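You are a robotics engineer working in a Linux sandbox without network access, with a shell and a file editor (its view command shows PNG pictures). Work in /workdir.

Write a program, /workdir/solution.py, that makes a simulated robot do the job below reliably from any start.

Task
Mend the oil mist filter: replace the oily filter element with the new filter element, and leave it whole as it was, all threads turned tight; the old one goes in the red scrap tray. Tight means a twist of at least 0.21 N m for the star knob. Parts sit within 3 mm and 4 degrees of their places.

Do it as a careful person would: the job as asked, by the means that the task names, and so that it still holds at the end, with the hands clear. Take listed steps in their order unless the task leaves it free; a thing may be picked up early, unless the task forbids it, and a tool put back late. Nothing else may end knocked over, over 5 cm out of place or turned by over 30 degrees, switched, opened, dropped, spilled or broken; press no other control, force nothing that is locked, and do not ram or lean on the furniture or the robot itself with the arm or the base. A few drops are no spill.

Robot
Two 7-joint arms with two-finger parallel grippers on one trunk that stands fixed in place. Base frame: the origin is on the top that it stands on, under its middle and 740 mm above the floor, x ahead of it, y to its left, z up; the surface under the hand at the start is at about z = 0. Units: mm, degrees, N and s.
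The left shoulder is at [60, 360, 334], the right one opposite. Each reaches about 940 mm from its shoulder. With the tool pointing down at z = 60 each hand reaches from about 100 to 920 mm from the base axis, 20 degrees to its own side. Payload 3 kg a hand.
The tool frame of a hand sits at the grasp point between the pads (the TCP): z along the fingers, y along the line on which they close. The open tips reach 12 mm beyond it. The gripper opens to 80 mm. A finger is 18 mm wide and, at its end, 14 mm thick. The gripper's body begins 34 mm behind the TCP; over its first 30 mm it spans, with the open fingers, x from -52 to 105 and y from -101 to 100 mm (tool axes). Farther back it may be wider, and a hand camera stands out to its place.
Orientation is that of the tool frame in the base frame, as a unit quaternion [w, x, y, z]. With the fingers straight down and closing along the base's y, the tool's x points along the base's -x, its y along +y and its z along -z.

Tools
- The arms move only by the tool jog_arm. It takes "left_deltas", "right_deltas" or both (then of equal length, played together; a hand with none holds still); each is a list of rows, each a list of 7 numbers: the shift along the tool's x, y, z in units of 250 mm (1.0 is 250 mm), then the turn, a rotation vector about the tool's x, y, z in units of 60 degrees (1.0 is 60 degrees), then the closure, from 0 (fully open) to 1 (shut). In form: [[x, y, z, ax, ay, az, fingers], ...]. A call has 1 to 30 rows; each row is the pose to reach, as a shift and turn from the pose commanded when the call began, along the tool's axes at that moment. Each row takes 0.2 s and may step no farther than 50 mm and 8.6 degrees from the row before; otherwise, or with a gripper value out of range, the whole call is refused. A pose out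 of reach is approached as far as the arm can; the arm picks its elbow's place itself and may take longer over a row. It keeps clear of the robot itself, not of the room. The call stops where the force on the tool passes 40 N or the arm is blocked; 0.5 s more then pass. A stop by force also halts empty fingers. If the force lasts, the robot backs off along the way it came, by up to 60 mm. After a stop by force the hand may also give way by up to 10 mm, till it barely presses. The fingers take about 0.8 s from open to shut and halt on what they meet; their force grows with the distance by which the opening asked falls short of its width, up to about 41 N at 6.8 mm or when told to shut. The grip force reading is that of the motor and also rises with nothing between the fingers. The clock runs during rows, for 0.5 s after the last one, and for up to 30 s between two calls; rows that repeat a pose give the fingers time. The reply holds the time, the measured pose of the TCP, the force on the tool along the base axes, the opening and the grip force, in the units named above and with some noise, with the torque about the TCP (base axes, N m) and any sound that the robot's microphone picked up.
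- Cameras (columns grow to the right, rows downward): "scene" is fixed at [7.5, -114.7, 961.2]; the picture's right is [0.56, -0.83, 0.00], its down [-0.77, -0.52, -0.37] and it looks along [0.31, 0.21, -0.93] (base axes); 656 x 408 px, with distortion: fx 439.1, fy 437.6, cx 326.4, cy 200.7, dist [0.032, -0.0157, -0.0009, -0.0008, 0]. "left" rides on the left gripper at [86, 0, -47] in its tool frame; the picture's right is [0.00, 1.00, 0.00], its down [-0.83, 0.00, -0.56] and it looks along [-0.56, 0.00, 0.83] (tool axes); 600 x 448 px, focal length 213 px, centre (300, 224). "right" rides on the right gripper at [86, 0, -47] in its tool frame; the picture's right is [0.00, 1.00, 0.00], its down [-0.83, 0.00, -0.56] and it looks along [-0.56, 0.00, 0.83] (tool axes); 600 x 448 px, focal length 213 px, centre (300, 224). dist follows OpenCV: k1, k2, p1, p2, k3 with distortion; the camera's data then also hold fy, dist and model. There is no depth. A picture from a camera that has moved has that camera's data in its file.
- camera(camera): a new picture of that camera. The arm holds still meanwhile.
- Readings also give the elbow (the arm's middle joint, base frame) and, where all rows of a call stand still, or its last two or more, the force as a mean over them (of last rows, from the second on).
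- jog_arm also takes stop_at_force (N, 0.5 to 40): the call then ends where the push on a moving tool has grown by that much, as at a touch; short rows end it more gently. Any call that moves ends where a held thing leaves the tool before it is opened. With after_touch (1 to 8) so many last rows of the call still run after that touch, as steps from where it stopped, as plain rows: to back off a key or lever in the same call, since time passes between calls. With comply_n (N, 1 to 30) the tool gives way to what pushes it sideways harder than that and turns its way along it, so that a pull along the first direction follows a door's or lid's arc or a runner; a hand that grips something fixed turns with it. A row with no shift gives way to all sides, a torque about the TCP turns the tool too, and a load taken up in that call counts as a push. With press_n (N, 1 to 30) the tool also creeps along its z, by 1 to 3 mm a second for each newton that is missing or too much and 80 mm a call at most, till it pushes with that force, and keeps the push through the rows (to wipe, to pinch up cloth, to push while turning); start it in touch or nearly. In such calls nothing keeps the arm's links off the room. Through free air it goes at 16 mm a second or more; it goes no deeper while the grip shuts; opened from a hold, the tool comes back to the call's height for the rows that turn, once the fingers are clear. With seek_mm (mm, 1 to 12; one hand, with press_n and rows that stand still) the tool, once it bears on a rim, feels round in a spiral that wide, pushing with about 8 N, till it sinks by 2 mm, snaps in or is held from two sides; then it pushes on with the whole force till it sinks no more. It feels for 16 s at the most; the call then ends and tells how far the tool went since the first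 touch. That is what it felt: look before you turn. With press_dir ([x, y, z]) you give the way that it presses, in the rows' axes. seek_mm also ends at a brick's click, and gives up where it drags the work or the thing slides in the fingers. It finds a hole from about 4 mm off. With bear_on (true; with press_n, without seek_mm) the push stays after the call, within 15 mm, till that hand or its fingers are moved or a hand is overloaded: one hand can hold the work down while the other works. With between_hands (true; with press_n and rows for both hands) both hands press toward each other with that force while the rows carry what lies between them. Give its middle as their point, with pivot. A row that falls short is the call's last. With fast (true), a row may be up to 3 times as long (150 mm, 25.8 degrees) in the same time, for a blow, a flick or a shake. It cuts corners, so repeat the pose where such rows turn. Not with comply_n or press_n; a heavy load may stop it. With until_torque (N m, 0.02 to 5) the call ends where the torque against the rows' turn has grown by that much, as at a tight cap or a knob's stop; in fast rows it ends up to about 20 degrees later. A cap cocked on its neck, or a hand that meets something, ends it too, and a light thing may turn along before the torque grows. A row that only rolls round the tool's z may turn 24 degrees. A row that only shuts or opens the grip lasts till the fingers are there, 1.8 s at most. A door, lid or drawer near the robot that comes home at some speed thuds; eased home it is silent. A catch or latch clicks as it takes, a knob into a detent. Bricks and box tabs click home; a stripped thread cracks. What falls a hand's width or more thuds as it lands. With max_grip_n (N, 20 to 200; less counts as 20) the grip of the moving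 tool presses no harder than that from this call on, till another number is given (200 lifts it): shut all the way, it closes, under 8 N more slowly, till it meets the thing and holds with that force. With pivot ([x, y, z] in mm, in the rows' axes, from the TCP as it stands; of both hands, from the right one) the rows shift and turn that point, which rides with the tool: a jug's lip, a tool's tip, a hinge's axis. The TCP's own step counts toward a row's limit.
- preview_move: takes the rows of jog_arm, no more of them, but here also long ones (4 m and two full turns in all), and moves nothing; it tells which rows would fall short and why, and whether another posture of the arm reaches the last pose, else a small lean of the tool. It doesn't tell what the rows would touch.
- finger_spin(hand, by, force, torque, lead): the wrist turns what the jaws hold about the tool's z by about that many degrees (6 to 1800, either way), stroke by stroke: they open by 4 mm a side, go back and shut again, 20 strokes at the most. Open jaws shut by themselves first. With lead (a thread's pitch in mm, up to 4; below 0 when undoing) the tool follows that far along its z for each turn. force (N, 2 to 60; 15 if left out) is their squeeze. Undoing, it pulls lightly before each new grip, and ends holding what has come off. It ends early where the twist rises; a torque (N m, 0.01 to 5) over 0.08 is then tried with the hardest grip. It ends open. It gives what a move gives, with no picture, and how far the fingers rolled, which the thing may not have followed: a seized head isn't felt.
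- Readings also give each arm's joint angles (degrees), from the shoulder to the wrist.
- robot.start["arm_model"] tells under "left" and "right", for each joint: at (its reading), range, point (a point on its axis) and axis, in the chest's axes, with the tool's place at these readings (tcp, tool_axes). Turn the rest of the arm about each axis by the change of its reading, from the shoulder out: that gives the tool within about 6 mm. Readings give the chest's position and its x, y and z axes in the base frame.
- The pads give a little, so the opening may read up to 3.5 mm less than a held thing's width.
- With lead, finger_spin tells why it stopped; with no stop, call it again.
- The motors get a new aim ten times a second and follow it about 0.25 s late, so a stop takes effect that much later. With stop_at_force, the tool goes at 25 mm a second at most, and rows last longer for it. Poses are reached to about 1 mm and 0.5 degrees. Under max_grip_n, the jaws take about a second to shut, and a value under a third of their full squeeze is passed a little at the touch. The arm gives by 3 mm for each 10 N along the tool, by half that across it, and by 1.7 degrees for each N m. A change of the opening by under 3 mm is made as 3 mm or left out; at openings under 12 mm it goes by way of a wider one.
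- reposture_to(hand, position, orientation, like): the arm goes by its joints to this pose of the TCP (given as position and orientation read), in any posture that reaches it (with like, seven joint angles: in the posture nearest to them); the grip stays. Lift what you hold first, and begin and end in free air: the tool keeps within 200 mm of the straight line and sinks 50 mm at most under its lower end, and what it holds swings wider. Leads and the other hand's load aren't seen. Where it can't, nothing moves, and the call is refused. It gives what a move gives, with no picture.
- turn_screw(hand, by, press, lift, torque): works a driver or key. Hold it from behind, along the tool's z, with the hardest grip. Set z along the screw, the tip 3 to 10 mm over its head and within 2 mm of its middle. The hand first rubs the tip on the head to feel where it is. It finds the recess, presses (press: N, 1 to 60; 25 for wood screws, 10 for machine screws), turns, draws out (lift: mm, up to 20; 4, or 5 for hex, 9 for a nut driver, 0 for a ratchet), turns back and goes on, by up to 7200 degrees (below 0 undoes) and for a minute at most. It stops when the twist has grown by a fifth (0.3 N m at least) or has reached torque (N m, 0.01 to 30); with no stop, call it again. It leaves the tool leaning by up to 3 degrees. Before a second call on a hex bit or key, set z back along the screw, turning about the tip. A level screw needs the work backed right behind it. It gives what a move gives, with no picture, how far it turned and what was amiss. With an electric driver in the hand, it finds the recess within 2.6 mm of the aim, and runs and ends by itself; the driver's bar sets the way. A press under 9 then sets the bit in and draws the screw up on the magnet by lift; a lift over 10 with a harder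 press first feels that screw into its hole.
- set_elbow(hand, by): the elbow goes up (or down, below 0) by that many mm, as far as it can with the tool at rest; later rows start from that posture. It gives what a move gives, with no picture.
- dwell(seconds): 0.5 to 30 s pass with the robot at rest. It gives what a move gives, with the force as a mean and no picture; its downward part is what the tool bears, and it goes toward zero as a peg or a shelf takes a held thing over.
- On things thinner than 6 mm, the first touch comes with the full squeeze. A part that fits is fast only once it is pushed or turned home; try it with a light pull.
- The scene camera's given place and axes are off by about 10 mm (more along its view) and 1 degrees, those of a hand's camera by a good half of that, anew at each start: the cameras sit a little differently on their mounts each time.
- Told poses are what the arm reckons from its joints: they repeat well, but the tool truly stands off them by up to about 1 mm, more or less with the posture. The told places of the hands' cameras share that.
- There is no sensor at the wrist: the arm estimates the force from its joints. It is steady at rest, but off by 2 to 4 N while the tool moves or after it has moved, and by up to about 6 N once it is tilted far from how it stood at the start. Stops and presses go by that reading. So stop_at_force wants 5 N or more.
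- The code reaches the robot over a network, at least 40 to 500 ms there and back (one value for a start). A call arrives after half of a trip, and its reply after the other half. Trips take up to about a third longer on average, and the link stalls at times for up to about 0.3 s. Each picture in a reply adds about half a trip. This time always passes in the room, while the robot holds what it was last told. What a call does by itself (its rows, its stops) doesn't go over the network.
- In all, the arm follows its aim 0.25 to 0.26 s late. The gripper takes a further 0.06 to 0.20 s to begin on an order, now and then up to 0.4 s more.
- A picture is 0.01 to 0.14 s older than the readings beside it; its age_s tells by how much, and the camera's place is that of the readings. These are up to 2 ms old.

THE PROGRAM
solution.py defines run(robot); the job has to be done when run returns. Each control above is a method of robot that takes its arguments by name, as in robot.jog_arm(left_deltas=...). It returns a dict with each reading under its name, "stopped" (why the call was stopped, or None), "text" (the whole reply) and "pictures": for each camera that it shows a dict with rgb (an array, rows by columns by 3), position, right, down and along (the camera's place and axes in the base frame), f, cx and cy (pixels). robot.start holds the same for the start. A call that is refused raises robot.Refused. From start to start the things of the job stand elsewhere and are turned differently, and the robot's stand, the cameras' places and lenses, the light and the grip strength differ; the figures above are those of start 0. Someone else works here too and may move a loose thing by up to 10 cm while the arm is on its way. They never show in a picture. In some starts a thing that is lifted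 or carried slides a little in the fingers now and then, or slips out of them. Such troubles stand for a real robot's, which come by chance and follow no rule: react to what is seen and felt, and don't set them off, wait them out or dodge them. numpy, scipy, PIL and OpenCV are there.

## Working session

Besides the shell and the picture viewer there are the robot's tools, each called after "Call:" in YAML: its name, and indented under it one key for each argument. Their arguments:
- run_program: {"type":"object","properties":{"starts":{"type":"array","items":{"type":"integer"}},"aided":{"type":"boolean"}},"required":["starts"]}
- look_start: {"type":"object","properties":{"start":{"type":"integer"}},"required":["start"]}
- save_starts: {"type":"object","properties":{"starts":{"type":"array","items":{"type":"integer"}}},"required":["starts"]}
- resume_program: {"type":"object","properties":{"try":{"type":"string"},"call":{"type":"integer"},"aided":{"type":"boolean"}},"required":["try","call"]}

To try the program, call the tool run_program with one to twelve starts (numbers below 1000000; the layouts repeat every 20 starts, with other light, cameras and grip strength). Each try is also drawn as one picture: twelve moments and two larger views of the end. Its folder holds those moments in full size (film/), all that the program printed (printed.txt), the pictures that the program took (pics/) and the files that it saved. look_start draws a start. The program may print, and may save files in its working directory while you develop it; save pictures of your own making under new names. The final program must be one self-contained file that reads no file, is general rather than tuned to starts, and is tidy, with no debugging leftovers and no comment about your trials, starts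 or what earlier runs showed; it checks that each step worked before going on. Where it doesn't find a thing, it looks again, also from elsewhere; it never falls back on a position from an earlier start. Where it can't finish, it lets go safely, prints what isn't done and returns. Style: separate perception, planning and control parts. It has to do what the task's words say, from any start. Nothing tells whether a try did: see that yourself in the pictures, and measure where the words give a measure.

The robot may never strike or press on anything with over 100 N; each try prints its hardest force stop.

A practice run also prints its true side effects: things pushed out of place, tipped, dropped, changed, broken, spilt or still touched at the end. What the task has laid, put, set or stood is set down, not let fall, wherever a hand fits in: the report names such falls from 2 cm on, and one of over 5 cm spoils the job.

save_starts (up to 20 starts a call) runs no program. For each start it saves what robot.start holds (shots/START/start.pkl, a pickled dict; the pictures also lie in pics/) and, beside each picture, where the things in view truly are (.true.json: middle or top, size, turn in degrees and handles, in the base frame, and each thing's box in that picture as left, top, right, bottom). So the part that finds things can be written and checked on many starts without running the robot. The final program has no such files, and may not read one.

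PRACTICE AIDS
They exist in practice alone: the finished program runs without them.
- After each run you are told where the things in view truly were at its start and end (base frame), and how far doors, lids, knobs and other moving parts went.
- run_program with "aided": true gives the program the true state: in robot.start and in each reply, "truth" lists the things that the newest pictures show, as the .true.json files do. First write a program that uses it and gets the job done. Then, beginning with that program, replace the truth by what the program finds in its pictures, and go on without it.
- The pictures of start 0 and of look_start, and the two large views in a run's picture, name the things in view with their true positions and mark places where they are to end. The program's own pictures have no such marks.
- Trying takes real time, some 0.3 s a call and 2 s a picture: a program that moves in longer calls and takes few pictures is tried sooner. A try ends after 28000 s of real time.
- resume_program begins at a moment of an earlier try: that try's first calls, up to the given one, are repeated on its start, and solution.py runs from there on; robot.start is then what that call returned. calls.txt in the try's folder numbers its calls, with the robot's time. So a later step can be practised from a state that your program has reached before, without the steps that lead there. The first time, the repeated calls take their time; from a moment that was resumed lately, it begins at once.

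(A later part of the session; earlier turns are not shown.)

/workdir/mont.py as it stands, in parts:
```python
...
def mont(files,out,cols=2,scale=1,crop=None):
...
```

View /workdir/v/a.png

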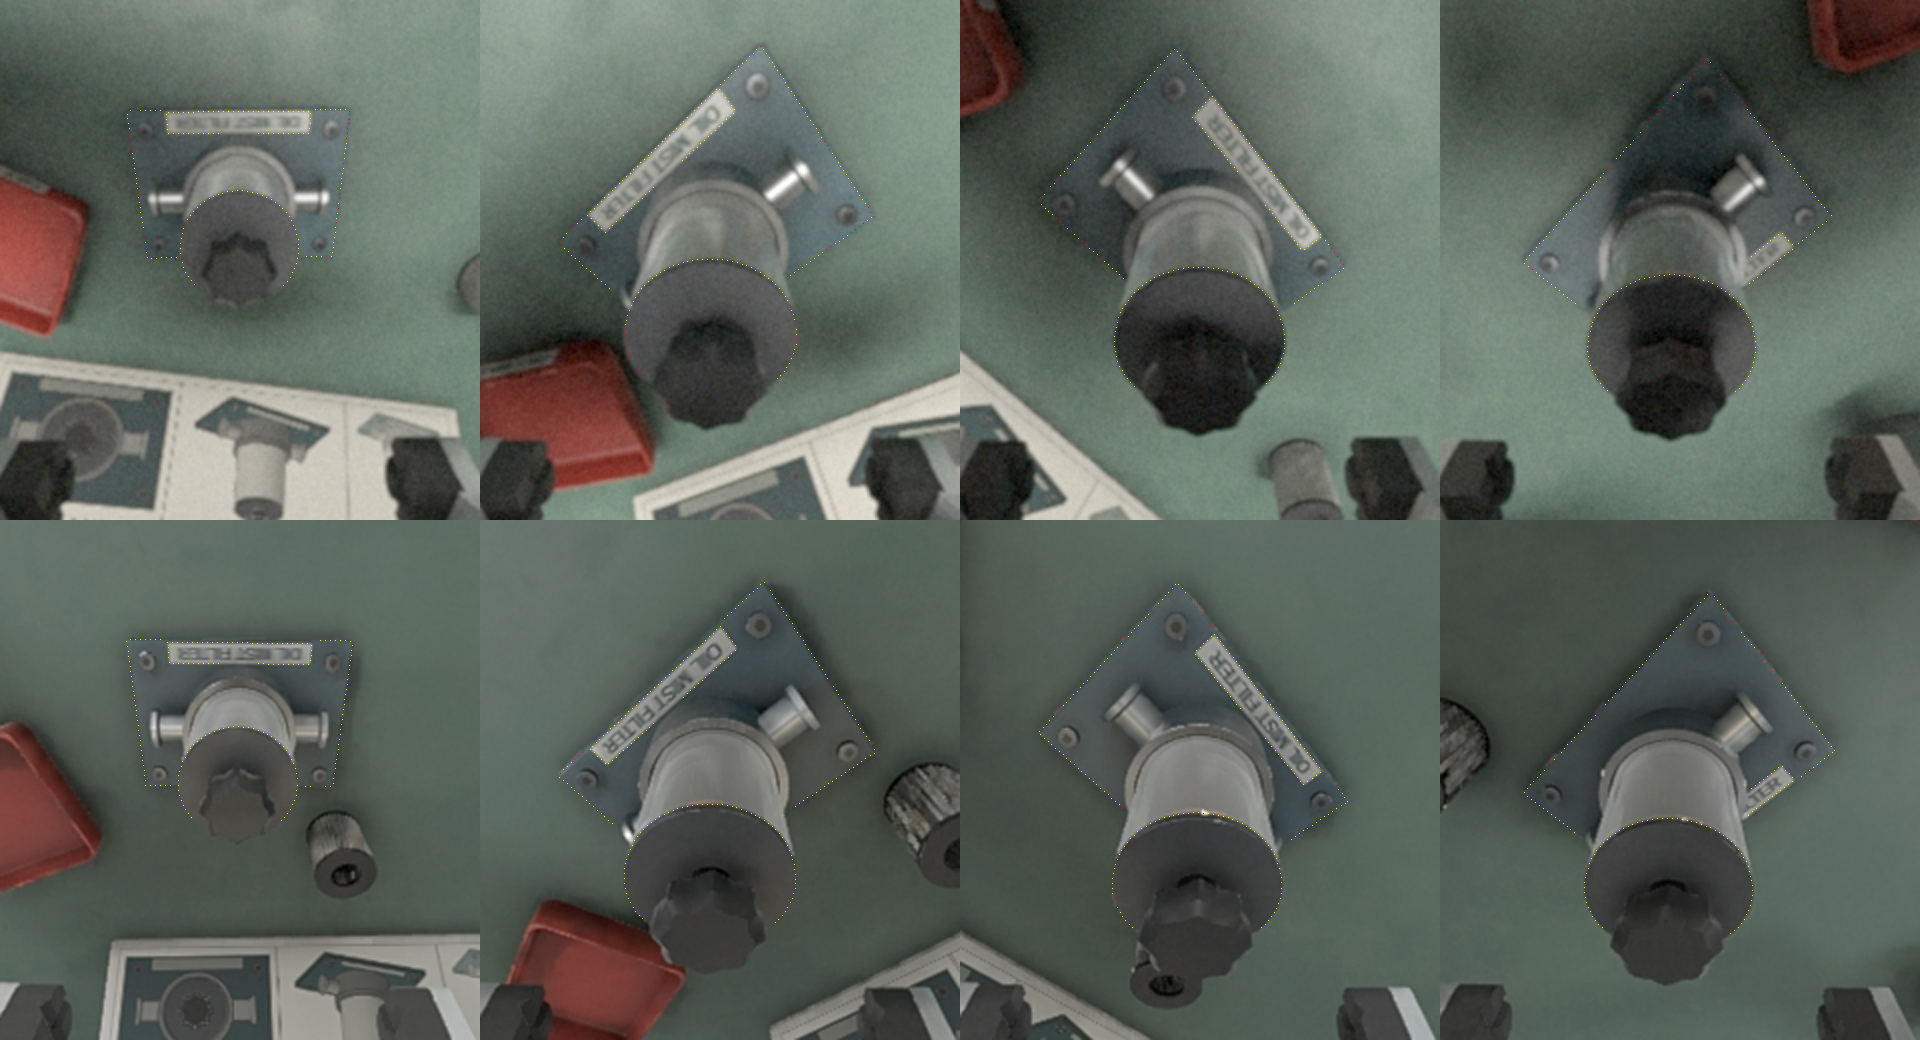

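```bash
cd /workdir && ls && cat lib0.py && cat eng.py
```

```text
e1.py
eng.py
g0.py
lib0.py
mont.py
pics
runs
shots
solution.py
start0
t1.py
v
import numpy as np, cv2, pickle, json
from scipy.spatial.transform import Rotation as Rot
np.set_printoptions(precision=2,suppress=True,linewidth=200)
def quat_R(q): return Rot.from_quat([q[1],q[2],q[3],q[0]]).as_matrix()
DOWN=np.diag([-1.,1,-1])
def down(yaw=0,pitch=0):
    return Rot.from_euler('z',yaw,degrees=True).as_matrix()@DOWN@Rot.from_euler('y',pitch,degrees=True).as_matrix()
def yaw_of(R): return np.degrees(np.arctan2(R[0,1]*-1,R[1,1]))
class Arm:
    def __init__(s,robot,hand):
        s.r=robot;s.h=hand;s.last=robot.start;s.grip=1-robot.start[hand+'_width']/80 if robot.start[hand+'_width']<78 else 0.;s.n=0
        if robot.start[hand+'_finger_force']>10: s.grip=1.
        s.sync();s.q=False
    def sync(s): s.p,s.R=s.pose()
    def pose(s): return np.array(s.last[s.h+'_position']),quat_R(s.last[s.h+'_orientation'])
    def note(s,r,tag=''):
        s.last=r;h=s.h
        p,R=s.pose()
        if not s.q or r['stopped']:
            print(tag,'t',r['time_s'],'p',p,'e',p-s.p,'er',Rot.from_matrix(R@s.R.T).as_rotvec(degrees=True),'F',r[h+'_ft_force'],'M',r[h+'_moment'],'w',r[h+'_width'],'g',r[h+'_finger_force'])
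            ex=[l for l in r['text'].split('\n') if not l.startswith(('left_','right_','chest','time_s','left joints allow','right joints allow'))]
            if ex: print('    ',ex)
        return r
    def rows(s,rows,tag,**kw):
        r=s.r.jog_arm(**{s.h+'_deltas':[[float(x) for x in r] for r in rows]},**kw)
        l=np.array(rows[-1],float)
        s.p=s.p+s.R@l[:3]*250; s.R=s.R@Rot.from_rotvec(l[3:6]*60,degrees=True).as_matrix()
        s.note(r,tag)
        if r['stopped'] or 'press_n' in kw: s.sync()
        return r
    def move(s,p,R=None,step=40,rstep=8,tag='move',hold=0,**kw):
        p0,R0=s.p,s.R
        if R is None: R=R0
        d=R0.T@(np.array(p)-p0); w=Rot.from_matrix(R0.T@R).as_rotvec(degrees=True)
        n=max(1,int(np.ceil(max(np.linalg.norm(d)/step,np.linalg.norm(w)/rstep))))
        if n+hold>30:
            s.move((p0+np.array(p))/2,R0@Rot.from_rotvec(w/2,degrees=True).as_matrix(),step,rstep,tag,**kw)
            return s.move(p,R,step,rstep,tag,hold,**kw)
        rows=[[*(d*k/n/250),*(w*k/n/60),s.grip] for k in range(1,n+1)]
        rows+=[rows[-1]]*hold
        return s.rows(rows,tag,**kw)
    def rel(s,d,**kw): return s.move(s.p+np.array(d,float),**kw)
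    def turn(s,by,dz=0,step=20,tag='turn',hold=0,**kw):
        n=int(np.ceil(abs(by)/step))
        rows=[[0,0,-dz*k/n/250,0,0,-by*k/n/60,s.grip] for k in range(1,n+1)]
        return s.rows(rows+[rows[-1]]*hold,tag,**kw)
    def fingers(s,w,**kw):
        s.grip=float(np.clip(1-w/80,0,1))
        return s.rows([[0,0,0,0,0,0,s.grip]]*2,'fingers',**kw)
    def dwell(s,t=0.6): return s.note(s.r.dwell(seconds=t),'dwell')
    def look(s,name,cam=None):
        cam=cam or s.h
        r=s.r.camera(camera=cam)
        pic=r['pictures'][cam]
        cv2.imwrite(f'my_{name}.png',pic['rgb'][...,::-1])
        r=dict(r);r['arm']=s.last
        pickle.dump(r,open(f'my_{name}.pkl','wb'))
        return r
def truth(r):
    t=r.get('truth')
    if isinstance(t,dict): t=t.get('things',t)
    return t
def show(r,only=''):
    print('     T',' | '.join(f"{t['name'].split()[0]} {t.get('centre')} y{t.get('yaw')} t{t.get('tilt')} z{t.get('foot_top_z')}" for t in truth(r) or [] if 'centre' in t and any(k in t['name'] for k in (only.split() or ['element','dome','disc','knob']))))
import numpy as np, cv2
from scipy.spatial.transform import Rotation
from scipy import ndimage

def rotation(vector):
    return Rotation.from_rotvec(vector, degrees=True).as_matrix()

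def frame(position=(0, 0, 0), axes=np.eye(3)):
    matrix = np.eye(4)
    matrix[:3, :3], matrix[:3, 3] = axes, position
    return matrix

def moved(pose, points):
    return np.asarray(points, float) @ pose[:3, :3].T + pose[:3, 3]

def cylinder(radius, low, high):
    angle = np.linspace(0, 2 * np.pi, 60, endpoint=False)
    ring = radius * np.c_[np.cos(angle), np.sin(angle)]
    return np.vstack([np.c_[ring, np.full(60, z)] for z in (low, high)])

def box(xs, ys, zs):
    return np.array([(x, y, z) for x in xs for y in ys for z in zs], float)

TOLD_MOUNT = frame((85.7, 0, -47.7), np.array([[0, 1, 0], [-0.8261, 0, -0.5635], [-0.5635, 0, 0.8261]]).T)

def gripper_solids(opening):
    half = opening / 2
    fingers = [np.vstack([box((-11, 11), (s * (half - 1), s * (half + 15)), (-12, 13)),
                          box((-13, 13), (s * (half + 2), s * (half + 27)), (-36, -30))]) for s in (-1, 1)]
    return fingers + [box((-35, 35), (-100, 100), (-45, -33))]

class View:
    def __init__(self, picture, opening):
        axes = np.array([picture["right"], picture["down"], picture["along"]]).T
        self.told = frame(picture["position"], Rotation.from_matrix(axes).as_matrix())
        self.tool = self.told @ np.linalg.inv(TOLD_MOUNT)
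        self.focal, self.centre = picture["f"], np.array([picture["cx"], picture["cy"]])
        self.opening = opening
        self.rgb = picture["rgb"]
        smooth = cv2.GaussianBlur(self.rgb.astype(np.float32), (0, 0), 0.9)
        red, green, blue = np.moveaxis(np.log(smooth + 4), -1, 0)
        self.green, self.blue = green - (red + blue) / 2, blue - red
        root = np.sqrt(smooth + 10)
        r, g, b = np.moveaxis(root, -1, 0)
        self.bands = np.dstack([(r + g + b) / 3, 2.5 * (g - (r + b) / 2), 1.0 * (b - r)])

    def project(self, points, mount):
        local = moved(np.linalg.inv(self.told @ mount), points)
        return self.centre + self.focal * local[..., :2] / np.maximum(local[..., 2:], 5)

def sample(image, pixels):
    flat = pixels.reshape(-1, pixels.shape[-2], 2).astype(np.float32)
    values = cv2.remap(image, flat[..., 0], flat[..., 1], cv2.INTER_LINEAR, borderMode=cv2.BORDER_REPLICATE)
    return values.reshape(pixels.shape[:-1] + image.shape[2:])

def covered(pixels, corners, margin):
    hull = cv2.convexHull(corners.astype(np.float32))[:, 0]
    side = np.roll(hull, -1, 0) - hull
    normal = np.c_[side[:, 1], -side[:, 0]] / (np.linalg.norm(side, axis=1, keepdims=True) + 1e-9)
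    return (pixels @ normal.T - (hull * normal).sum(1)).max(-1) < margin

class Outline:
    def __init__(self, view, corners, weights, covers, spacing=2.5):
        covers = list(covers)
        rows, start = [], 0
        for index, (pixels, weight) in enumerate(zip(corners, weights)):
            if weight:
                first = cv2.convexHull(pixels.astype(np.float32), returnPoints=False).ravel()
                second = np.roll(first, -1)
                side = pixels[second] - pixels[first]
                length = np.linalg.norm(side, axis=1) + 1e-9
                ends = np.cumsum(length)
                along = np.arange(spacing / 2, ends[-1], max(spacing, ends[-1] / 300))
                k = np.searchsorted(ends, along)
                share = 1 - (ends[k] - along) / length[k]
                at = pixels[first[k]] + share[:, None] * side[k]
                seen = np.all((at > 8) & (at < 2 * view.centre - 8), axis=1)
                for cover in covers:
                    seen &= ~covered(at, cover, 2.0)
                rows.append(np.c_[first[k] + start, second[k] + start, share, side[k, 1] / length[k], -side[k, 0] / length[k],
                                  np.full(len(k), weight), np.full(len(k), index)][seen])
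            covers.append(pixels)
            start += len(pixels)
        rows = np.vstack(rows)
        self.view, self.first, self.second = view, rows[:, 0].astype(int), rows[:, 1].astype(int)
        self.share, self.normal, self.weight, self.index = rows[:, 2:3], rows[:, 3:5], rows[:, 5], rows[:, 6].astype(int)

    def pixels(self, corners):
        corners = np.vstack(corners)
        return corners[self.first] * (1 - self.share) + corners[self.second] * self.share

    def contrast(self, pixels):
        """pixels (..., n, 2)"""
        tangent = self.normal[:, ::-1] * (1, -1)
        step = sum(sample(self.view.bands, pixels + 0.7 * self.normal + t * tangent) -
                   sample(self.view.bands, pixels - 0.7 * self.normal + t * tangent) for t in (-1.2, 0, 1.2)) / 3
        return np.linalg.norm(step, axis=-1)

    def best_shift(self, pixels, reach):
        steps = np.arange(-reach, reach + 0.1, 1.0)
        shifts = np.stack(np.meshgrid(steps, steps), -1).reshape(-1, 2)
        score = np.minimum(self.contrast(pixels + shifts[:, None]), 0.5) @ self.weight
        score = ndimage.gaussian_filter(score.reshape(len(steps), -1), 1.0)
        return shifts[score.argmax()]

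    def edges(self, pixels, reach):
        steps = np.arange(-reach - 0.5, reach + 0.6, 0.5)
        profile = self.contrast(pixels + steps[:, None, None] * self.normal)
        before, peak, after = profile[:-2], profile[1:-1], profile[2:]
        score = np.where((peak >= before) & (peak > after), peak, 0) * np.exp(-0.5 * (steps[1:-1, None] / reach) ** 2)
        best = score.argmax(0), np.arange(len(pixels))
        fine = 0.25 * (after[best] - before[best]) / np.maximum(2 * peak[best] - before[best] - after[best], 1e-6)
        offset = steps[1:-1][best[0]] + np.clip(fine, -0.25, 0.25)
        trust = np.clip((np.where(score[best] > 0, peak[best], 0) - 0.10) / 0.2, 0, 1)
        return pixels + offset[:, None] * self.normal, trust

def fit_edges(draw, start, spread, reaches=(4, 3, 2, 2, 1.5), shift=0, debug=None):
    """draw(x) -> list of (view, corners, weights, covers)"""
    start, spread = np.array(start, float), np.array(spread, float)
    x = start.copy()
    for turn, reach in enumerate(reaches):
        outlines, targets, trusts = [], [], []
        for view, corners, weights, covers in draw(x):
            outline = Outline(view, corners, weights, covers)
            pixels = outline.pixels(corners)
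            if shift and turn == 0:
                pixels = pixels + outline.best_shift(pixels, shift)
            target, trust = outline.edges(pixels, reach)
            outlines.append(outline); targets.append(target); trusts.append(trust)
        target, trust = np.vstack(targets), np.concatenate(trusts)
        normal = np.vstack([o.normal for o in outlines])
        weight = np.concatenate([o.weight for o in outlines])

        def misses(x):
            pixels = np.vstack([o.pixels(d[1]) for o, d in zip(outlines, draw(x))])
            return ((target - pixels) * normal).sum(1)

        miss = misses(x)
        slope = np.stack([(miss - misses(x + d)) / 0.02 for d in 0.02 * np.eye(len(x))], 1)
        step = np.zeros(len(x))
        for scale in reach * np.array([4, 1, 0.5, 0.3, 0.3, 0.3]):
            w = weight * trust / (1 + ((miss - slope @ step) / scale) ** 2)
            information = slope.T @ (slope * w[:, None]) + np.diag(spread ** -2.0)
            step = np.linalg.solve(information, slope.T @ (w * miss) + (start - x) / spread ** 2)
        x = x + step
    left = miss - slope @ step
    support = (weight * trust * (abs(left) < 1.0)).sum() / weight.sum()
    if debug is not None:
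        debug.update(outlines=outlines, target=target, trust=trust, left=left, sigma=np.sqrt(np.diag(np.linalg.inv(information))))
    return x, support

def mount_of(x):
    return frame(x[:3], rotation(x[3:6]))

def drawn(view, mount, pose, solids):
    covers = [view.project(moved(view.tool, s), mount) for s in gripper_solids(view.opening)]
    return view, [view.project(moved(pose, s), mount) for s, _ in solids], [w for _, w in solids], covers
```

```bash
cd /workdir && cat t1.py && cat g0.py && cat mont.py && cat e1.py && ls runs runs/009_start2 runs/007_start0
```

```text
from g0 import *
from eng import *
from mont import *
import sys,time
D0=dict(px=46.5,py=65,ph=7,lx0=-47,lx1=-36,ly=42,lr=29,lz0=107,br=35,bz=39)
def filt(d,knob=True):
    return ([(cylinder(17.5,121,135),0),(cylinder(8,110,121),0)] if knob else [])+[(cylinder(d['lr'],d['lz0'],110),1),(cylinder(28.5,39,107),0),(cylinder(d['br'],d['bz']-1,d['bz']),0),(cylinder(d['br'],7,d['bz']),0),(box((-13,13),(-57,57),(10,33)),0),
      (box((d['lx0'],d['lx1']),(-d['ly'],d['ly']),(d['ph'],)),1),(box((-d['px'],d['px']),(-d['py'],d['py']),(0,d['ph'])),1)]
def overlay(dbg,draw,x,crop=(180,60,420,320),sc=2):
    ims=[];k=0
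    for o,d in zip(dbg['outlines'],draw(x)):
        im=(255*(o.view.rgb[crop[1]:crop[3],crop[0]:crop[2],::-1]/255.)**0.7).astype(np.uint8)
        im=cv2.resize(im,None,fx=sc,fy=sc,interpolation=cv2.INTER_CUBIC)
        for p in o.pixels(d[1]):
            ok=dbg['trust'][k]>0.3 and abs(dbg['left'][k])<1;k+=1
            q=((p-crop[:2]+0.5)*sc-0.5).round().astype(int)
            if 0<=q[0]<im.shape[1] and 0<=q[1]<im.shape[0]: im[q[1],q[0]]=(0,255,255) if ok else (0,0,255)
        ims.append(im)
    return ims
if __name__=='__main__':
  for s,run in RUNS.items():
    t0=time.time()
    tr=start_truth(s);c=np.array(tr['filter dome']['centre'])
    views=[View(load(run,n)['pictures']['right'],80) for n in 's0 s1 s2 c0 c1 c2 c3 c4'.split()]
    S=filt(D0)
    use=views
    def draw(x): return [drawn(v,mount_of(x),frame((x[6],x[7],0),rotation((0,0,x[8]))),S) for v in use]
    dbg={}
    x,sup=fit_edges(draw,[0]*6+[c[0]+3,c[1]-3,0],[6]*3+[1]*3+[10,10,5],shift=16,reaches=(5,4,3,2,2,1.5),debug=dbg)
    keys=list(D0)
    def draw2(x):
        S=filt({k:D0[k]+v for k,v in zip(keys,x[9:])})
        return [drawn(v,mount_of(x),frame((x[6],x[7],0),rotation((0,0,x[8]))),S) for v in use]
    x2,sup2=fit_edges(draw2,list(x)+[0]*len(keys),[6]*3+[1]*3+[10,10,5]+[2]*len(keys),reaches=(3,3,2,2,1.5),debug=dbg)
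    print(s,x2[:6],x2[6:9]-[c[0],c[1],0],round(sup,2),round(sup2,2),np.array([D0[k] for k in keys[:-2]])+x2[9:-2])
    if s in (0,2): cv2.imwrite(f'v/o{s}.png',np.hstack(overlay(dbg,draw2,x2)[3:7]))
  print(dbg['sigma'],time.time()-t0)
  mont(['v/o0.png','v/o2.png'],'v/a.png',1)
from lib0 import *
def load(run,n): return pickle.load(open(f'runs/{run}/my_{n}.pkl','rb'))
def proj(pic,P):
    A=np.array([pic['right'],pic['down'],pic['along']]);c=(P-pic['position'])@A.T
    return np.stack([pic['cx']+pic['f']*c[...,0]/c[...,2],pic['cy']+pic['f']*c[...,1]/c[...,2]],-1)
def ortho(pic,x0,x1,y0,y1,z,res):
    X,Y=np.meshgrid(np.arange(x1,x0,-res),np.arange(y1,y0,-res),indexing='ij')
    uv=proj(pic,np.stack([X,Y,X*0+z],-1)).astype(np.float32)
    return cv2.remap(pic['rgb'][...,::-1].copy(),uv[...,0],uv[...,1],cv2.INTER_CUBIC)
RUNS={0:'008_start0',1:'008_start1',**{s:f'009_start{s}' for s in (2,3,4,5,6,7,8,13,14,16,18,19)}}
def T(r,n):
    for t in truth(r):
        if t['name']==n: return t
def start_truth(s):
    out={}
    for cam in ('scene','left','right'):
        for t in json.load(open(f'shots/{s%20}/pics/000_{cam}.true.json'))['things']: out[t['name']]=t
    if s in RUNS:
        for n in ('s0','s1','s2'):
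            for t in truth(load(RUNS[s],n)): out.setdefault(t['name'],t)
    if 'red scrap tray' not in out and 'tray' in out: out['red scrap tray']=dict(centre=out['tray']['top'],yaw=out['tray']['yaw'])
    return out
import cv2,numpy as np,sys
def mont(files,out,cols=2,scale=1,crop=None):
    ims=[]
    for f in files:
        im=cv2.imread(f) if isinstance(f,str) else f
        if crop: im=im[crop[1]:crop[3],crop[0]:crop[2]]
        if scale!=1: im=cv2.resize(im,None,fx=scale,fy=scale,interpolation=cv2.INTER_CUBIC)
        ims.append(im)
    h=max(i.shape[0] for i in ims);w=max(i.shape[1] for i in ims)
    rows=(len(ims)+cols-1)//cols
    M=np.zeros((rows*h,cols*w,3),np.uint8)
    for k,i in enumerate(ims): M[k//cols*h:k//cols*h+i.shape[0],k%cols*w:k%cols*w+i.shape[1]]=i
    cv2.imwrite(out,M)
def get(r,n):
    for t in truth(r):
        if t['name']==n: return np.array(t['centre'])
def run(robot):
    a=Arm(robot,'right'); b=Arm(robot,'left');a.q=b.q=True
    b.move([300,500,430],down())
    a.last=b.last
    a.move([330,-180,420],down(0,25));a.look('s0')
    a.move([330,20,420],down(0,25));r1=a.look('s1')
    a.move([330,200,420],down(0,25));r=a.look('s2')
    pass
    c=get(r1,'filter dome');e=get(r,'new filter element')
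    c=c+[2,-2,0]
    a.move([c[0],c[1],300],down());
    a.move([c[0],c[1],240],down());a.look('c0')
    a.move([c[0],c[1],165],down(-40));a.look('c1')
    for k in range(3):
        a.turn(88,hold=1);a.look(f'c{k+2}')

    a.turn(-224)
    a.move([c[0],c[1],200]);
    a.move([e[0],e[1],200],down(20 if e[0]<200 else 0),hold=1);r=a.look('e0');show(r,'new')
    print(a.pose()[0]-a.p)
    a.move([e[0],e[1],130]);r=a.look('e1');show(r,'new')
    print(a.pose()[0]-a.p)
runs:
002_start0
003_start0
004_start0
005_start0
006_start0
007_start0
008_start0
008_start1
009_start13
009_start14
009_start16
009_start18
009_start19
009_start2
009_start3
009_start4
009_start5
009_start6
009_start7
009_start8

runs/007_start0:
calls.txt
film
film.png
my_a.pkl
my_a.png
my_b.pkl
my_b.png
my_c.pkl
my_c.png
my_d.pkl
my_d.png
my_e.pkl
my_e.png
my_f.pkl
my_f.png
my_g.pkl
my_g.png
my_h.pkl
my_h.png
my_i.pkl
my_i.png
my_j.pkl
my_j.png
my_k.pkl
my_k.png
my_l.pkl
my_l.png
my_m.pkl
my_m.png
my_n.pkl
my_n.png
my_o.pkl
my_o.png
my_p.pkl
my_p.png
my_q.pkl
my_q.png
my_r.pkl
my_r.png
my_s.pkl
my_s.png
my_t.pkl
my_t.png
my_u.pkl
my_u.png
my_v.pkl
my_v.png
pics
printed.txt
solution.py

runs/009_start2:
calls.txt
film
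film.png
my_c0.pkl
my_c0.png
my_c1.pkl
my_c1.png
my_c2.pkl
my_c2.png
my_c3.pkl
my_c3.png
my_c4.pkl
my_c4.png
my_e0.pkl
my_e0.png
my_e1.pkl
my_e1.png
my_s0.pkl
my_s0.png
my_s1.pkl
my_s1.png
my_s2.pkl
my_s2.png
pics
printed.txt
solution.py
```

```bash
cd /workdir && python -c "
from mont import *
mont([f'runs/007_start0/my_{n}.png' for n in 'abcdefghijkl'],'v/a.png',4,1,crop=(100,60,500,448))
mont([f'runs/007_start0/my_{n}.png' for n in 'mnopqrstuv']+['runs/008_start0/my_s1.png','runs/008_start0/my_c1.png'],'v/b.png',4,1,crop=(100,60,500,448))
"; cat runs/007_start0/solution.py | tail -70; cat runs/007_start0/printed.txt | cut -c1-220 | tail -90
```

```text
    def rel(s,d,**kw): return s.move(s.p+np.array(d,float),**kw)
    def turn(s,by,dz=0,step=20,tag='turn',hold=0,**kw):
        n=int(np.ceil(abs(by)/step))
        rows=[[0,0,-dz*k/n/250,0,0,-by*k/n/60,s.grip] for k in range(1,n+1)]
        return s.rows(rows+[rows[-1]]*hold,tag,**kw)
    def fingers(s,w,**kw):
        s.grip=float(np.clip(1-w/80,0,1))
        return s.rows([[0,0,0,0,0,0,s.grip]]*2,'fingers',**kw)
    def dwell(s,t=0.6): return s.note(s.r.dwell(seconds=t),'dwell')
    def look(s,name,cam=None):
        cam=cam or s.h
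        r=s.r.camera(camera=cam)
        pic=r['pictures'][cam]
        cv2.imwrite(f'my_{name}.png',pic['rgb'][...,::-1])
        r=dict(r);r['arm']=s.last
        pickle.dump(r,open(f'my_{name}.pkl','wb'))
        return r
def truth(r):
    t=r.get('truth')
    if isinstance(t,dict): t=t.get('things',t)
    return t
def show(r,only=''):
    print('     T',' | '.join(f"{t['name'].split()[0]} {t.get('centre')} y{t.get('yaw')} t{t.get('tilt')} z{t.get('foot_top_z')}" for t in truth(r) or [] if 'centre' in t and any(k in t['name'] for k in (only.split() or ['element','dome','disc','knob']))))
def run(robot):
    a=Arm(robot,'right'); b=Arm(robot,'left');a.q=b.q=True
    b.move([300,330,380],down())
    a.last=b.last
    a.move([300,-50,350],down())
    a.move([260,0,170],down(0))
    a.move([260,0,129],down(0),step=8)
    for k in range(14):
        a.fingers(0)
        a.turn(225,dz=225/360)
        z0=a.pose()[0][2]
        r=a.rel([0,0,3],step=1.5,hold=1)
        rise=a.pose()[0][2]-z0
        print(k,'rise',round(rise,1),r['right_ft_force'],r['right_width'])
        if rise>2.2: break
        a.rel([0,0,-3])
        a.fingers(50)
        a.turn(-225)
    a.q=False
    a.rel([0,0,40],step=10)
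    a.turn(-225)
    show(a.look('a'))
    a.move([190,100,170]);a.move([190,100,40])
    a.move([190,100,10],step=2,stop_at_force=6)
    show(a.look('b'),'knob')
    a.fingers(60)
    a.rel([0,0,40],step=10);show(a.look('c'),'knob')
    a.fingers(80)
    a.move([190,100,170]);a.move([260,0,150]);show(a.look('d'),'dome')
    a.move([260,0,100],step=10);a.fingers(0);a.look('e')
    a.move([260,0,200],step=10);show(a.look('f'),'dome')
    a.move([190,-90,200]);a.move([190,-90,80]);a.move([190,-90,55],step=2,stop_at_force=6);show(a.look('g'),'dome')
    a.fingers(80);a.rel([0,0,40],step=10);show(a.look('h'),'dome')
    a.move([190,-90,170]);a.move([260,0,150]);a.look('i')
    a.move([260,0,106],step=10);a.look('j')
    a.fingers(0);a.look('k')
    a.move([260,0,170],step=10);show(a.look('l'),'disc')
    a.move([270,115,170]);a.move([270,115,35]);a.move([270,115,10],step=2,stop_at_force=6);show(a.look('m'),'disc')
    a.fingers(60);a.rel([0,0,40],step=10);show(a.look('n'),'disc');a.fingers(80)
    a.move([270,115,170]);a.move([260,0,150]);a.look('o')
    a.move([260,0,86],step=10);a.fingers(0);a.look('p')
    a.move([260,0,190],step=10);show(a.look('q'),'oily')
    a.move([291,-182,190]);a.move([291,-182,70]);a.move([291,-182,45],step=2,stop_at_force=6);show(a.look('r'),'oily')
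    a.fingers(80);a.rel([0,0,40],step=10);a.move([291,-182,170]);a.move([260,0,140]);a.look('s')
    a.move([300,0,140]);a.look('t')
    a.move([225,0,130],down(0,-25));a.look('u')
    a.move([260,0,200],down());show(a.look('v'))
0 rise 0.0 [4.5, 4.6, -9.5] 32.1
1 rise 0.0 [3.7, 3.9, -8.4] 31.3
2 rise 0.0 [-1.6, 0.0, -7.8] 32.1
3 rise 0.0 [1.6, 4.9, -8.9] 31.3
4 rise 0.0 [1.9, 3.2, -9.5] 32.1
5 rise 0.0 [2.0, 5.6, -10.8] 31.3
6 rise 0.0 [4.1, 2.9, -10.1] 32.1
7 rise 0.0 [3.5, 3.1, -8.8] 31.3
8 rise 0.0 [1.3, 3.3, -5.7] 32.1
9 rise 2.8 [1.0, 0.3, 0.6] 31.3
move t 110.7 p [259.9   0.1 178.4] e [-0.1   0.1   0.15] er [0.06 0.15 0.03] F [1.6, 0.7, -1.2] M [-0.08, 0.1, 0.07] w 31.3 g 41.0
turn t 113.7 p [260.4   0.1 178.4] e [0.4  0.1  0.15] er [-0.11 -0.11  0.69] F [0.9, 0.3, -1.1] M [-0.08, 0.0, 0.01] w 31.3 g 41.1
     T new [329.0, 192.0, 28.0] y135.0 t0 z[0.0, 56.0] | filter [260.0, 0.0, 72.0] y-90.0 t0 z[34.0, 110.0] | star [261.0, 0.0, 172.0] y136.0 t0 z[159.0, 185.0] | oily [260.0, 0.0, 62.0] y-90.0 t0 z[34.0, 90.0]
move t 115.2 p [190.7  99.7 170. ] e [ 0.7 -0.3  0. ] er [-0.   -0.11  0.  ] F [-0.3, 0.1, 0.1] M [-0.11, -0.18, 0.0] w 31.3 g 40.7
move t 116.5 p [190.  100.2  39.9] e [ 0.   0.2 -0.1] er [-0.   -0.11  0.11] F [1.7, 0.4, 0.0] M [-0.27, 0.13, -0.07] w 31.3 g 40.6
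move t 119.7 p [190.3 100.1  19.5] e [0.3 0.1 9.5] er [-0.   -0.11  0.11] F [2.0, 1.0, 0.5] M [-0.13, 0.25, 0.01] w 31.3 g 40.9
     ["stopped in row 13 (right hand): the force on the tool changed by as much as was asked; the commanded pose now lies on the row's line, as far along as the tool got"]
     T star [191.0, 100.0, 13.0] y135.0 t0 z[0.0, 26.0]
fingers t 121.1 p [190.3 100.1  19.5] e [0. 0. 0.] er [0. 0. 0.] F [1.9, 1.2, -0.2] M [-0.12, 0.22, 0.0] w 60.2 g 0.1
move t 122.6 p [189.5  99.9  59.1] e [-0.8 -0.2 -0.4] er [0. 0. 0.] F [0.8, -0.6, 2.7] M [-0.04, 0.14, -0.26] w 60.2 g 0.0
     T star [191.0, 100.0, 13.0] y135.0 t0 z[0.0, 26.0]
fingers t 123.9 p [189.6 100.   59. ] e [-0.7 -0.1 -0.5] er [0. 0. 0.] F [0.9, -0.5, 2.8] M [-0.04, 0.16, -0.26] w 79.9 g 0.1
move t 125.0 p [190.2 100.1 170.1] e [0.2 0.1 0.1] er [0.11 0.   0.  ] F [3.3, -0.8, -0.6] M [0.27, 0.44, -0.09] w 79.9 g 0.1
move t 126.4 p [259.6  -0.7 149.7] e [-0.4 -0.7 -0.3] er [0.11 0.11 0.11] F [0.0, 0.1, -0.1] M [-0.17, 0.13, 0.01] w 79.9 g 0.0
     T filter [260.0, 0.0, 72.0] y-90.0 t0 z[34.0, 110.0]
move t 128.2 p [259.3   0.4  99.9] e [-0.7  0.4 -0.1] er [0. 0. 0.] F [1.7, 0.1, 1.6] M [-0.07, 0.29, 0.14] w 79.9 g 0.1
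fingers t 130.1 p [259.7   0.3 100. ] e [-0.3  0.3  0. ] er [-0.11 -0.   -0.  ] F [2.1, 0.1, 1.6] M [-0.12, 0.31, 0.1] w 57.5 g 40.4
move t 132.9 p [259.8  -0.2 200.2] e [-0.2 -0.2  0.2] er [-0.11 -0.   -0.  ] F [0.6, 0.8, -1.0] M [-0.08, 0.03, -0.09] w 57.5 g 41.3
     T filter [260.0, 0.0, 172.0] y-90.0 t0 z[134.0, 210.0]
move t 134.2 p [190.3 -90.  199.9] e [ 0.3  0.  -0.1] er [ 0.   -0.11 -0.  ] F [1.7, 0.9, 0.5] M [-0.05, 0.09, -0.1] w 57.5 g 41.0
move t 135.7 p [189.2 -89.8  80.4] e [-0.8  0.2  0.4] er [-0.11 -0.    0.11] F [0.0, 2.8, 0.9] M [-0.41, -0.07, -0.06] w 57.5 g 40.8
move t 137.4 p [189.4 -89.6  73.6] e [-0.6  0.4 18.6] er [-0.11 -0.   -0.  ] F [1.9, -1.1, -0.4] M [0.13, 0.16, 0.11] w 57.5 g 40.8
     ["stopped in row 6 (right hand): the force on the tool changed by as much as was asked; the commanded pose now lies on the row's line, as far along as the tool got"]
     T filter [190.0, -90.0, 45.0] y-90.0 t1 z[7.0, 84.0]
fingers t 138.6 p [189.3 -89.6  73.6] e [-0.1  0.   0. ] er [0. 0. 0.] F [1.9, -1.2, -0.8] M [0.14, 0.17, 0.12] w 79.4 g 0.0
move t 140.2 p [189.5 -89.8 113.9] e [ 0.1 -0.2  0.3] er [ 0.   -0.11  0.  ] F [0.7, 0.8, -1.3] M [-0.11, 0.15, -0.06] w 79.4 g 0.0
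     T filter [188.0, -92.0, 38.0] y-112.0 t0 z[0.0, 76.0]
move t 141.2 p [190.2 -90.6 170.1] e [ 0.2 -0.6  0.1] er [ 0.   -0.11  0.  ] F [2.5, -0.2, -0.8] M [0.0, 0.18, -0.14] w 79.4 g 0.0
move t 142.4 p [260.1  -0.5 150.8] e [ 0.1 -0.5  0.8] er [-0.34  0.23 -0.  ] F [0.3, 0.7, -0.6] M [-0.07, 0.16, -0.08] w 79.4 g 0.0
move t 144.0 p [260.9  -0.8 106.5] e [ 0.9 -0.8  0.5] er [0. 0. 0.] F [-0.3, 2.1, -0.3] M [-0.19, -0.04, -0.01] w 79.4 g 0.1
fingers t 145.9 p [260.7  -0.7 106.5] e [ 0.7 -0.7  0.5] er [0. 0. 0.] F [-0.3, 3.3, -0.1] M [-0.19, -0.01, -0.02] w 17.0 g 41.1
move t 147.9 p [260.2  -0.6 170.3] e [ 0.2 -0.6  0.3] er [-0.    0.34 -0.11] F [1.0, 0.0, -0.1] M [0.05, 0.0, -0.04] w 17.0 g 40.4
     T pressure [259.0, -1.0, 159.0] y-90.0 t0 z[149.0, 169.0]
move t 149.5 p [271.1 114.6 170.1] e [ 1.1 -0.4  0.1] er [-0.    0.34 -0.23] F [-1.6, 0.3, -1.4] M [-0.18, -0.22, 0.09] w 17.0 g 41.0
move t 151.0 p [271.  115.5  54. ] e [ 1.   0.5 19. ] er [-0.23  0.57 -0.12] F [1.9, 4.0, 0.4] M [-0.37, 0.1, 0.03] w 17.0 g 41.2
     ['stops so far: 1, the hardest at 40 N', 'stopped in row 4 (right hand): the force on the tool passed its limit at 40 N (the readings are from after the stop); the commanded pose is now the measured one']
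move t 152.3 p [271.  115.3  52.3] e [ 1.   0.3 42.3] er [-0.46 -0.    0.  ] F [1.6, 1.8, 1.3] M [-0.21, 0.17, 0.12] w 17.0 g 41.5
     ['stops so far: 1, the hardest at 40 N', "stopped in row 3 (right hand): the force on the tool changed by as much as was asked; the commanded pose now lies on the row's line, as far along as the tool got"]
     T pressure [270.0, 115.0, 41.0] y-90.0 t1 z[30.0, 51.0]
fingers t 153.7 p [270.4 115.8  52.3] e [-0.6  0.5  0. ] er [0.23 0.   0.11] F [2.2, 2.5, 2.3] M [-0.34, 0.24, 0.16] w 59.7 g 0.1
     ['stops so far: 1, the hardest at 40 N']
move t 155.3 p [270.2 114.3  91.7] e [-0.8 -1.  -0.6] er [ 0.46 -0.23 -0.  ] F [0.9, 0.9, 0.5] M [-0.16, 0.22, -0.1] w 59.7 g 0.0
     ['stops so far: 1, the hardest at 40 N']
     T pressure [217.0, 112.0, 13.0] y-71.0 t139 z[-13.0, 39.0]
fingers t 156.5 p [270.1 114.4  91.6] e [-0.9 -0.9 -0.7] er [ 0.46 -0.11  0.11] F [0.8, 1.1, 0.5] M [-0.16, 0.21, -0.1] w 79.7 g 0.1
     ['stops so far: 1, the hardest at 40 N']
move t 157.5 p [269.5 113.4 169.5] e [-0.5 -1.6 -0.5] er [ 0.57 -0.23 -0.  ] F [1.9, 0.2, -0.1] M [-0.13, 0.02, 0.14] w 79.7 g 0.0
     ['stops so far: 1, the hardest at 40 N']
move t 158.7 p [259.5  -0.9 149.3] e [-0.5 -0.9 -0.7] er [ 0.8  -0.23  0.11] F [-0.6, 2.8, 0.4] M [-0.37, -0.05, 0.0] w 79.7 g 0.1
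     ['stops so far: 1, the hardest at 40 N']
move t 161.0 p [259.8  -0.5  85.3] e [-0.2 -0.5 -0.7] er [ 0.57 -0.11  0.11] F [-0.5, 0.4, 0.2] M [-0.13, -0.14, -0.1] w 79.7 g 0.1
     ['stops so far: 2, the hardest at 40 N', 'stopped in row 7 (right hand): the force on the tool passed its limit at 40 N (the readings are from after the stop); the commanded pose is now the measured one']
fingers t 162.9 p [259.8  -0.5  85.4] e [0.  0.  0.1] er [0. 0. 0.] F [-0.6, 0.6, -0.3] M [-0.14, -0.15, -0.09] w 43.2 g 40.9
     ['stops so far: 2, the hardest at 40 N']
move t 165.7 p [260.3   0.1 190.4] e [0.3 0.1 0.4] er [0. 0. 0.] F [0.7, 2.5, -1.4] M [-0.32, 0.16, -0.1] w 43.2 g 40.8
     ['stops so far: 2, the hardest at 40 N']
     T oily [261.0, 0.0, 167.0] y-89.0 t0 z[139.0, 195.0]
move t 167.4 p [ 290.3 -181.8  190.2] e [-0.7  0.2  0.2] er [0. 0. 0.] F [0.4, 0.2, -1.4] M [-0.09, 0.03, -0.02] w 43.2 g 40.9
     ['stops so far: 2, the hardest at 40 N']
move t 169.2 p [ 292.2 -182.4   71.2] e [ 1.2 -0.4  1.2] er [-0.46  0.23  0.  ] F [2.0, -1.1, 0.8] M [0.15, 0.17, -0.01] w 43.2 g 41.1
     ['stops so far: 2, the hardest at 40 N']
move t 171.8 p [ 291.3 -182.2   55.4] e [ 0.3 -0.2 10.4] er [-0.23 -0.23  0.  ] F [0.4, 0.1, 0.8] M [-0.03, 0.13, 0.08] w 43.2 g 40.3
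     ['stops so far: 2, the hardest at 40 N', "stopped in row 10 (right hand): the force on the tool changed by as much as was asked; the commanded pose now lies on the row's line, as far along as the tool got"]
     T oily [292.0, -182.0, 32.0] y-89.0 t0 z[4.0, 60.0]
fingers t 173.3 p [ 291.2 -182.2   55.5] e [-0.1  0.   0.1] er [0. 0. 0.] F [0.3, 0.2, 1.1] M [-0.04, 0.12, 0.09] w 79.9 g 0.0
     ['stops so far: 2, the hardest at 40 N']
move t 176.2 p [ 290.9 -181.9   95.1] e [-0.4  0.3 -0.3] er [-0.23  0.34 -0.  ] F [0.9, 0.5, -0.8] M [0.09, 0.2, -0.16] w 79.9 g 0.0
     ['stops so far: 2, the hardest at 40 N']
move t 177.2 p [ 291.7 -182.2  170. ] e [ 0.7 -0.2  0. ] er [-0.    0.23 -0.23] F [2.7, 2.1, 1.0] M [-0.13, 0.27, 0.0] w 79.9 g 0.1
     ['stops so far: 2, the hardest at 40 N']
move t 178.9 p [259.9   0.1 139.9] e [-0.1  0.1 -0.1] er [-0.12  0.34 -0.12] F [-0.8, 0.6, 0.4] M [0.05, -0.08, -0.05] w 79.9 g 0.1
     ['stops so far: 2, the hardest at 40 N']
move t 179.7 p [300.8  -0.3 140.3] e [ 0.8 -0.3  0.3] er [-0.12  0.34 -0.12] F [0.4, 1.3, 1.1] M [-0.11, 0.02, 0.1] w 79.9 g 0.1
     ['stops so far: 2, the hardest at 40 N']
move t 182.0 p [225.   -0.3 130.7] e [ 0.  -0.3  0.7] er [-0.05  0.04  0.22] F [0.8, 0.2, 0.7] M [0.02, 0.32, 0.07] w 79.9 g 0.1
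     ['stops so far: 2, the hardest at 40 N']
move t 183.8 p [260.7  -0.2 200.7] e [ 0.7 -0.2  0.7] er [ 0.    0.34 -0.23] F [-0.2, 1.2, 0.3] M [-0.25, -0.09, 0.01] w 79.9 g 0.0
     ['stops so far: 2, the hardest at 40 N']
     T new [329.0, 192.0, 28.0] y135.0 t0 z[0.0, 56.0] | pressure [217.0, 112.0, 13.0] y-71.0 t139 z[-13.0, 39.0] | filter [188.0, -92.0, 38.0] y-112.0 t0 z[0.0, 76.0] | star [191.0, 100.0, 13.0] y135.0 t0 z[0.0, 26.0] |
```

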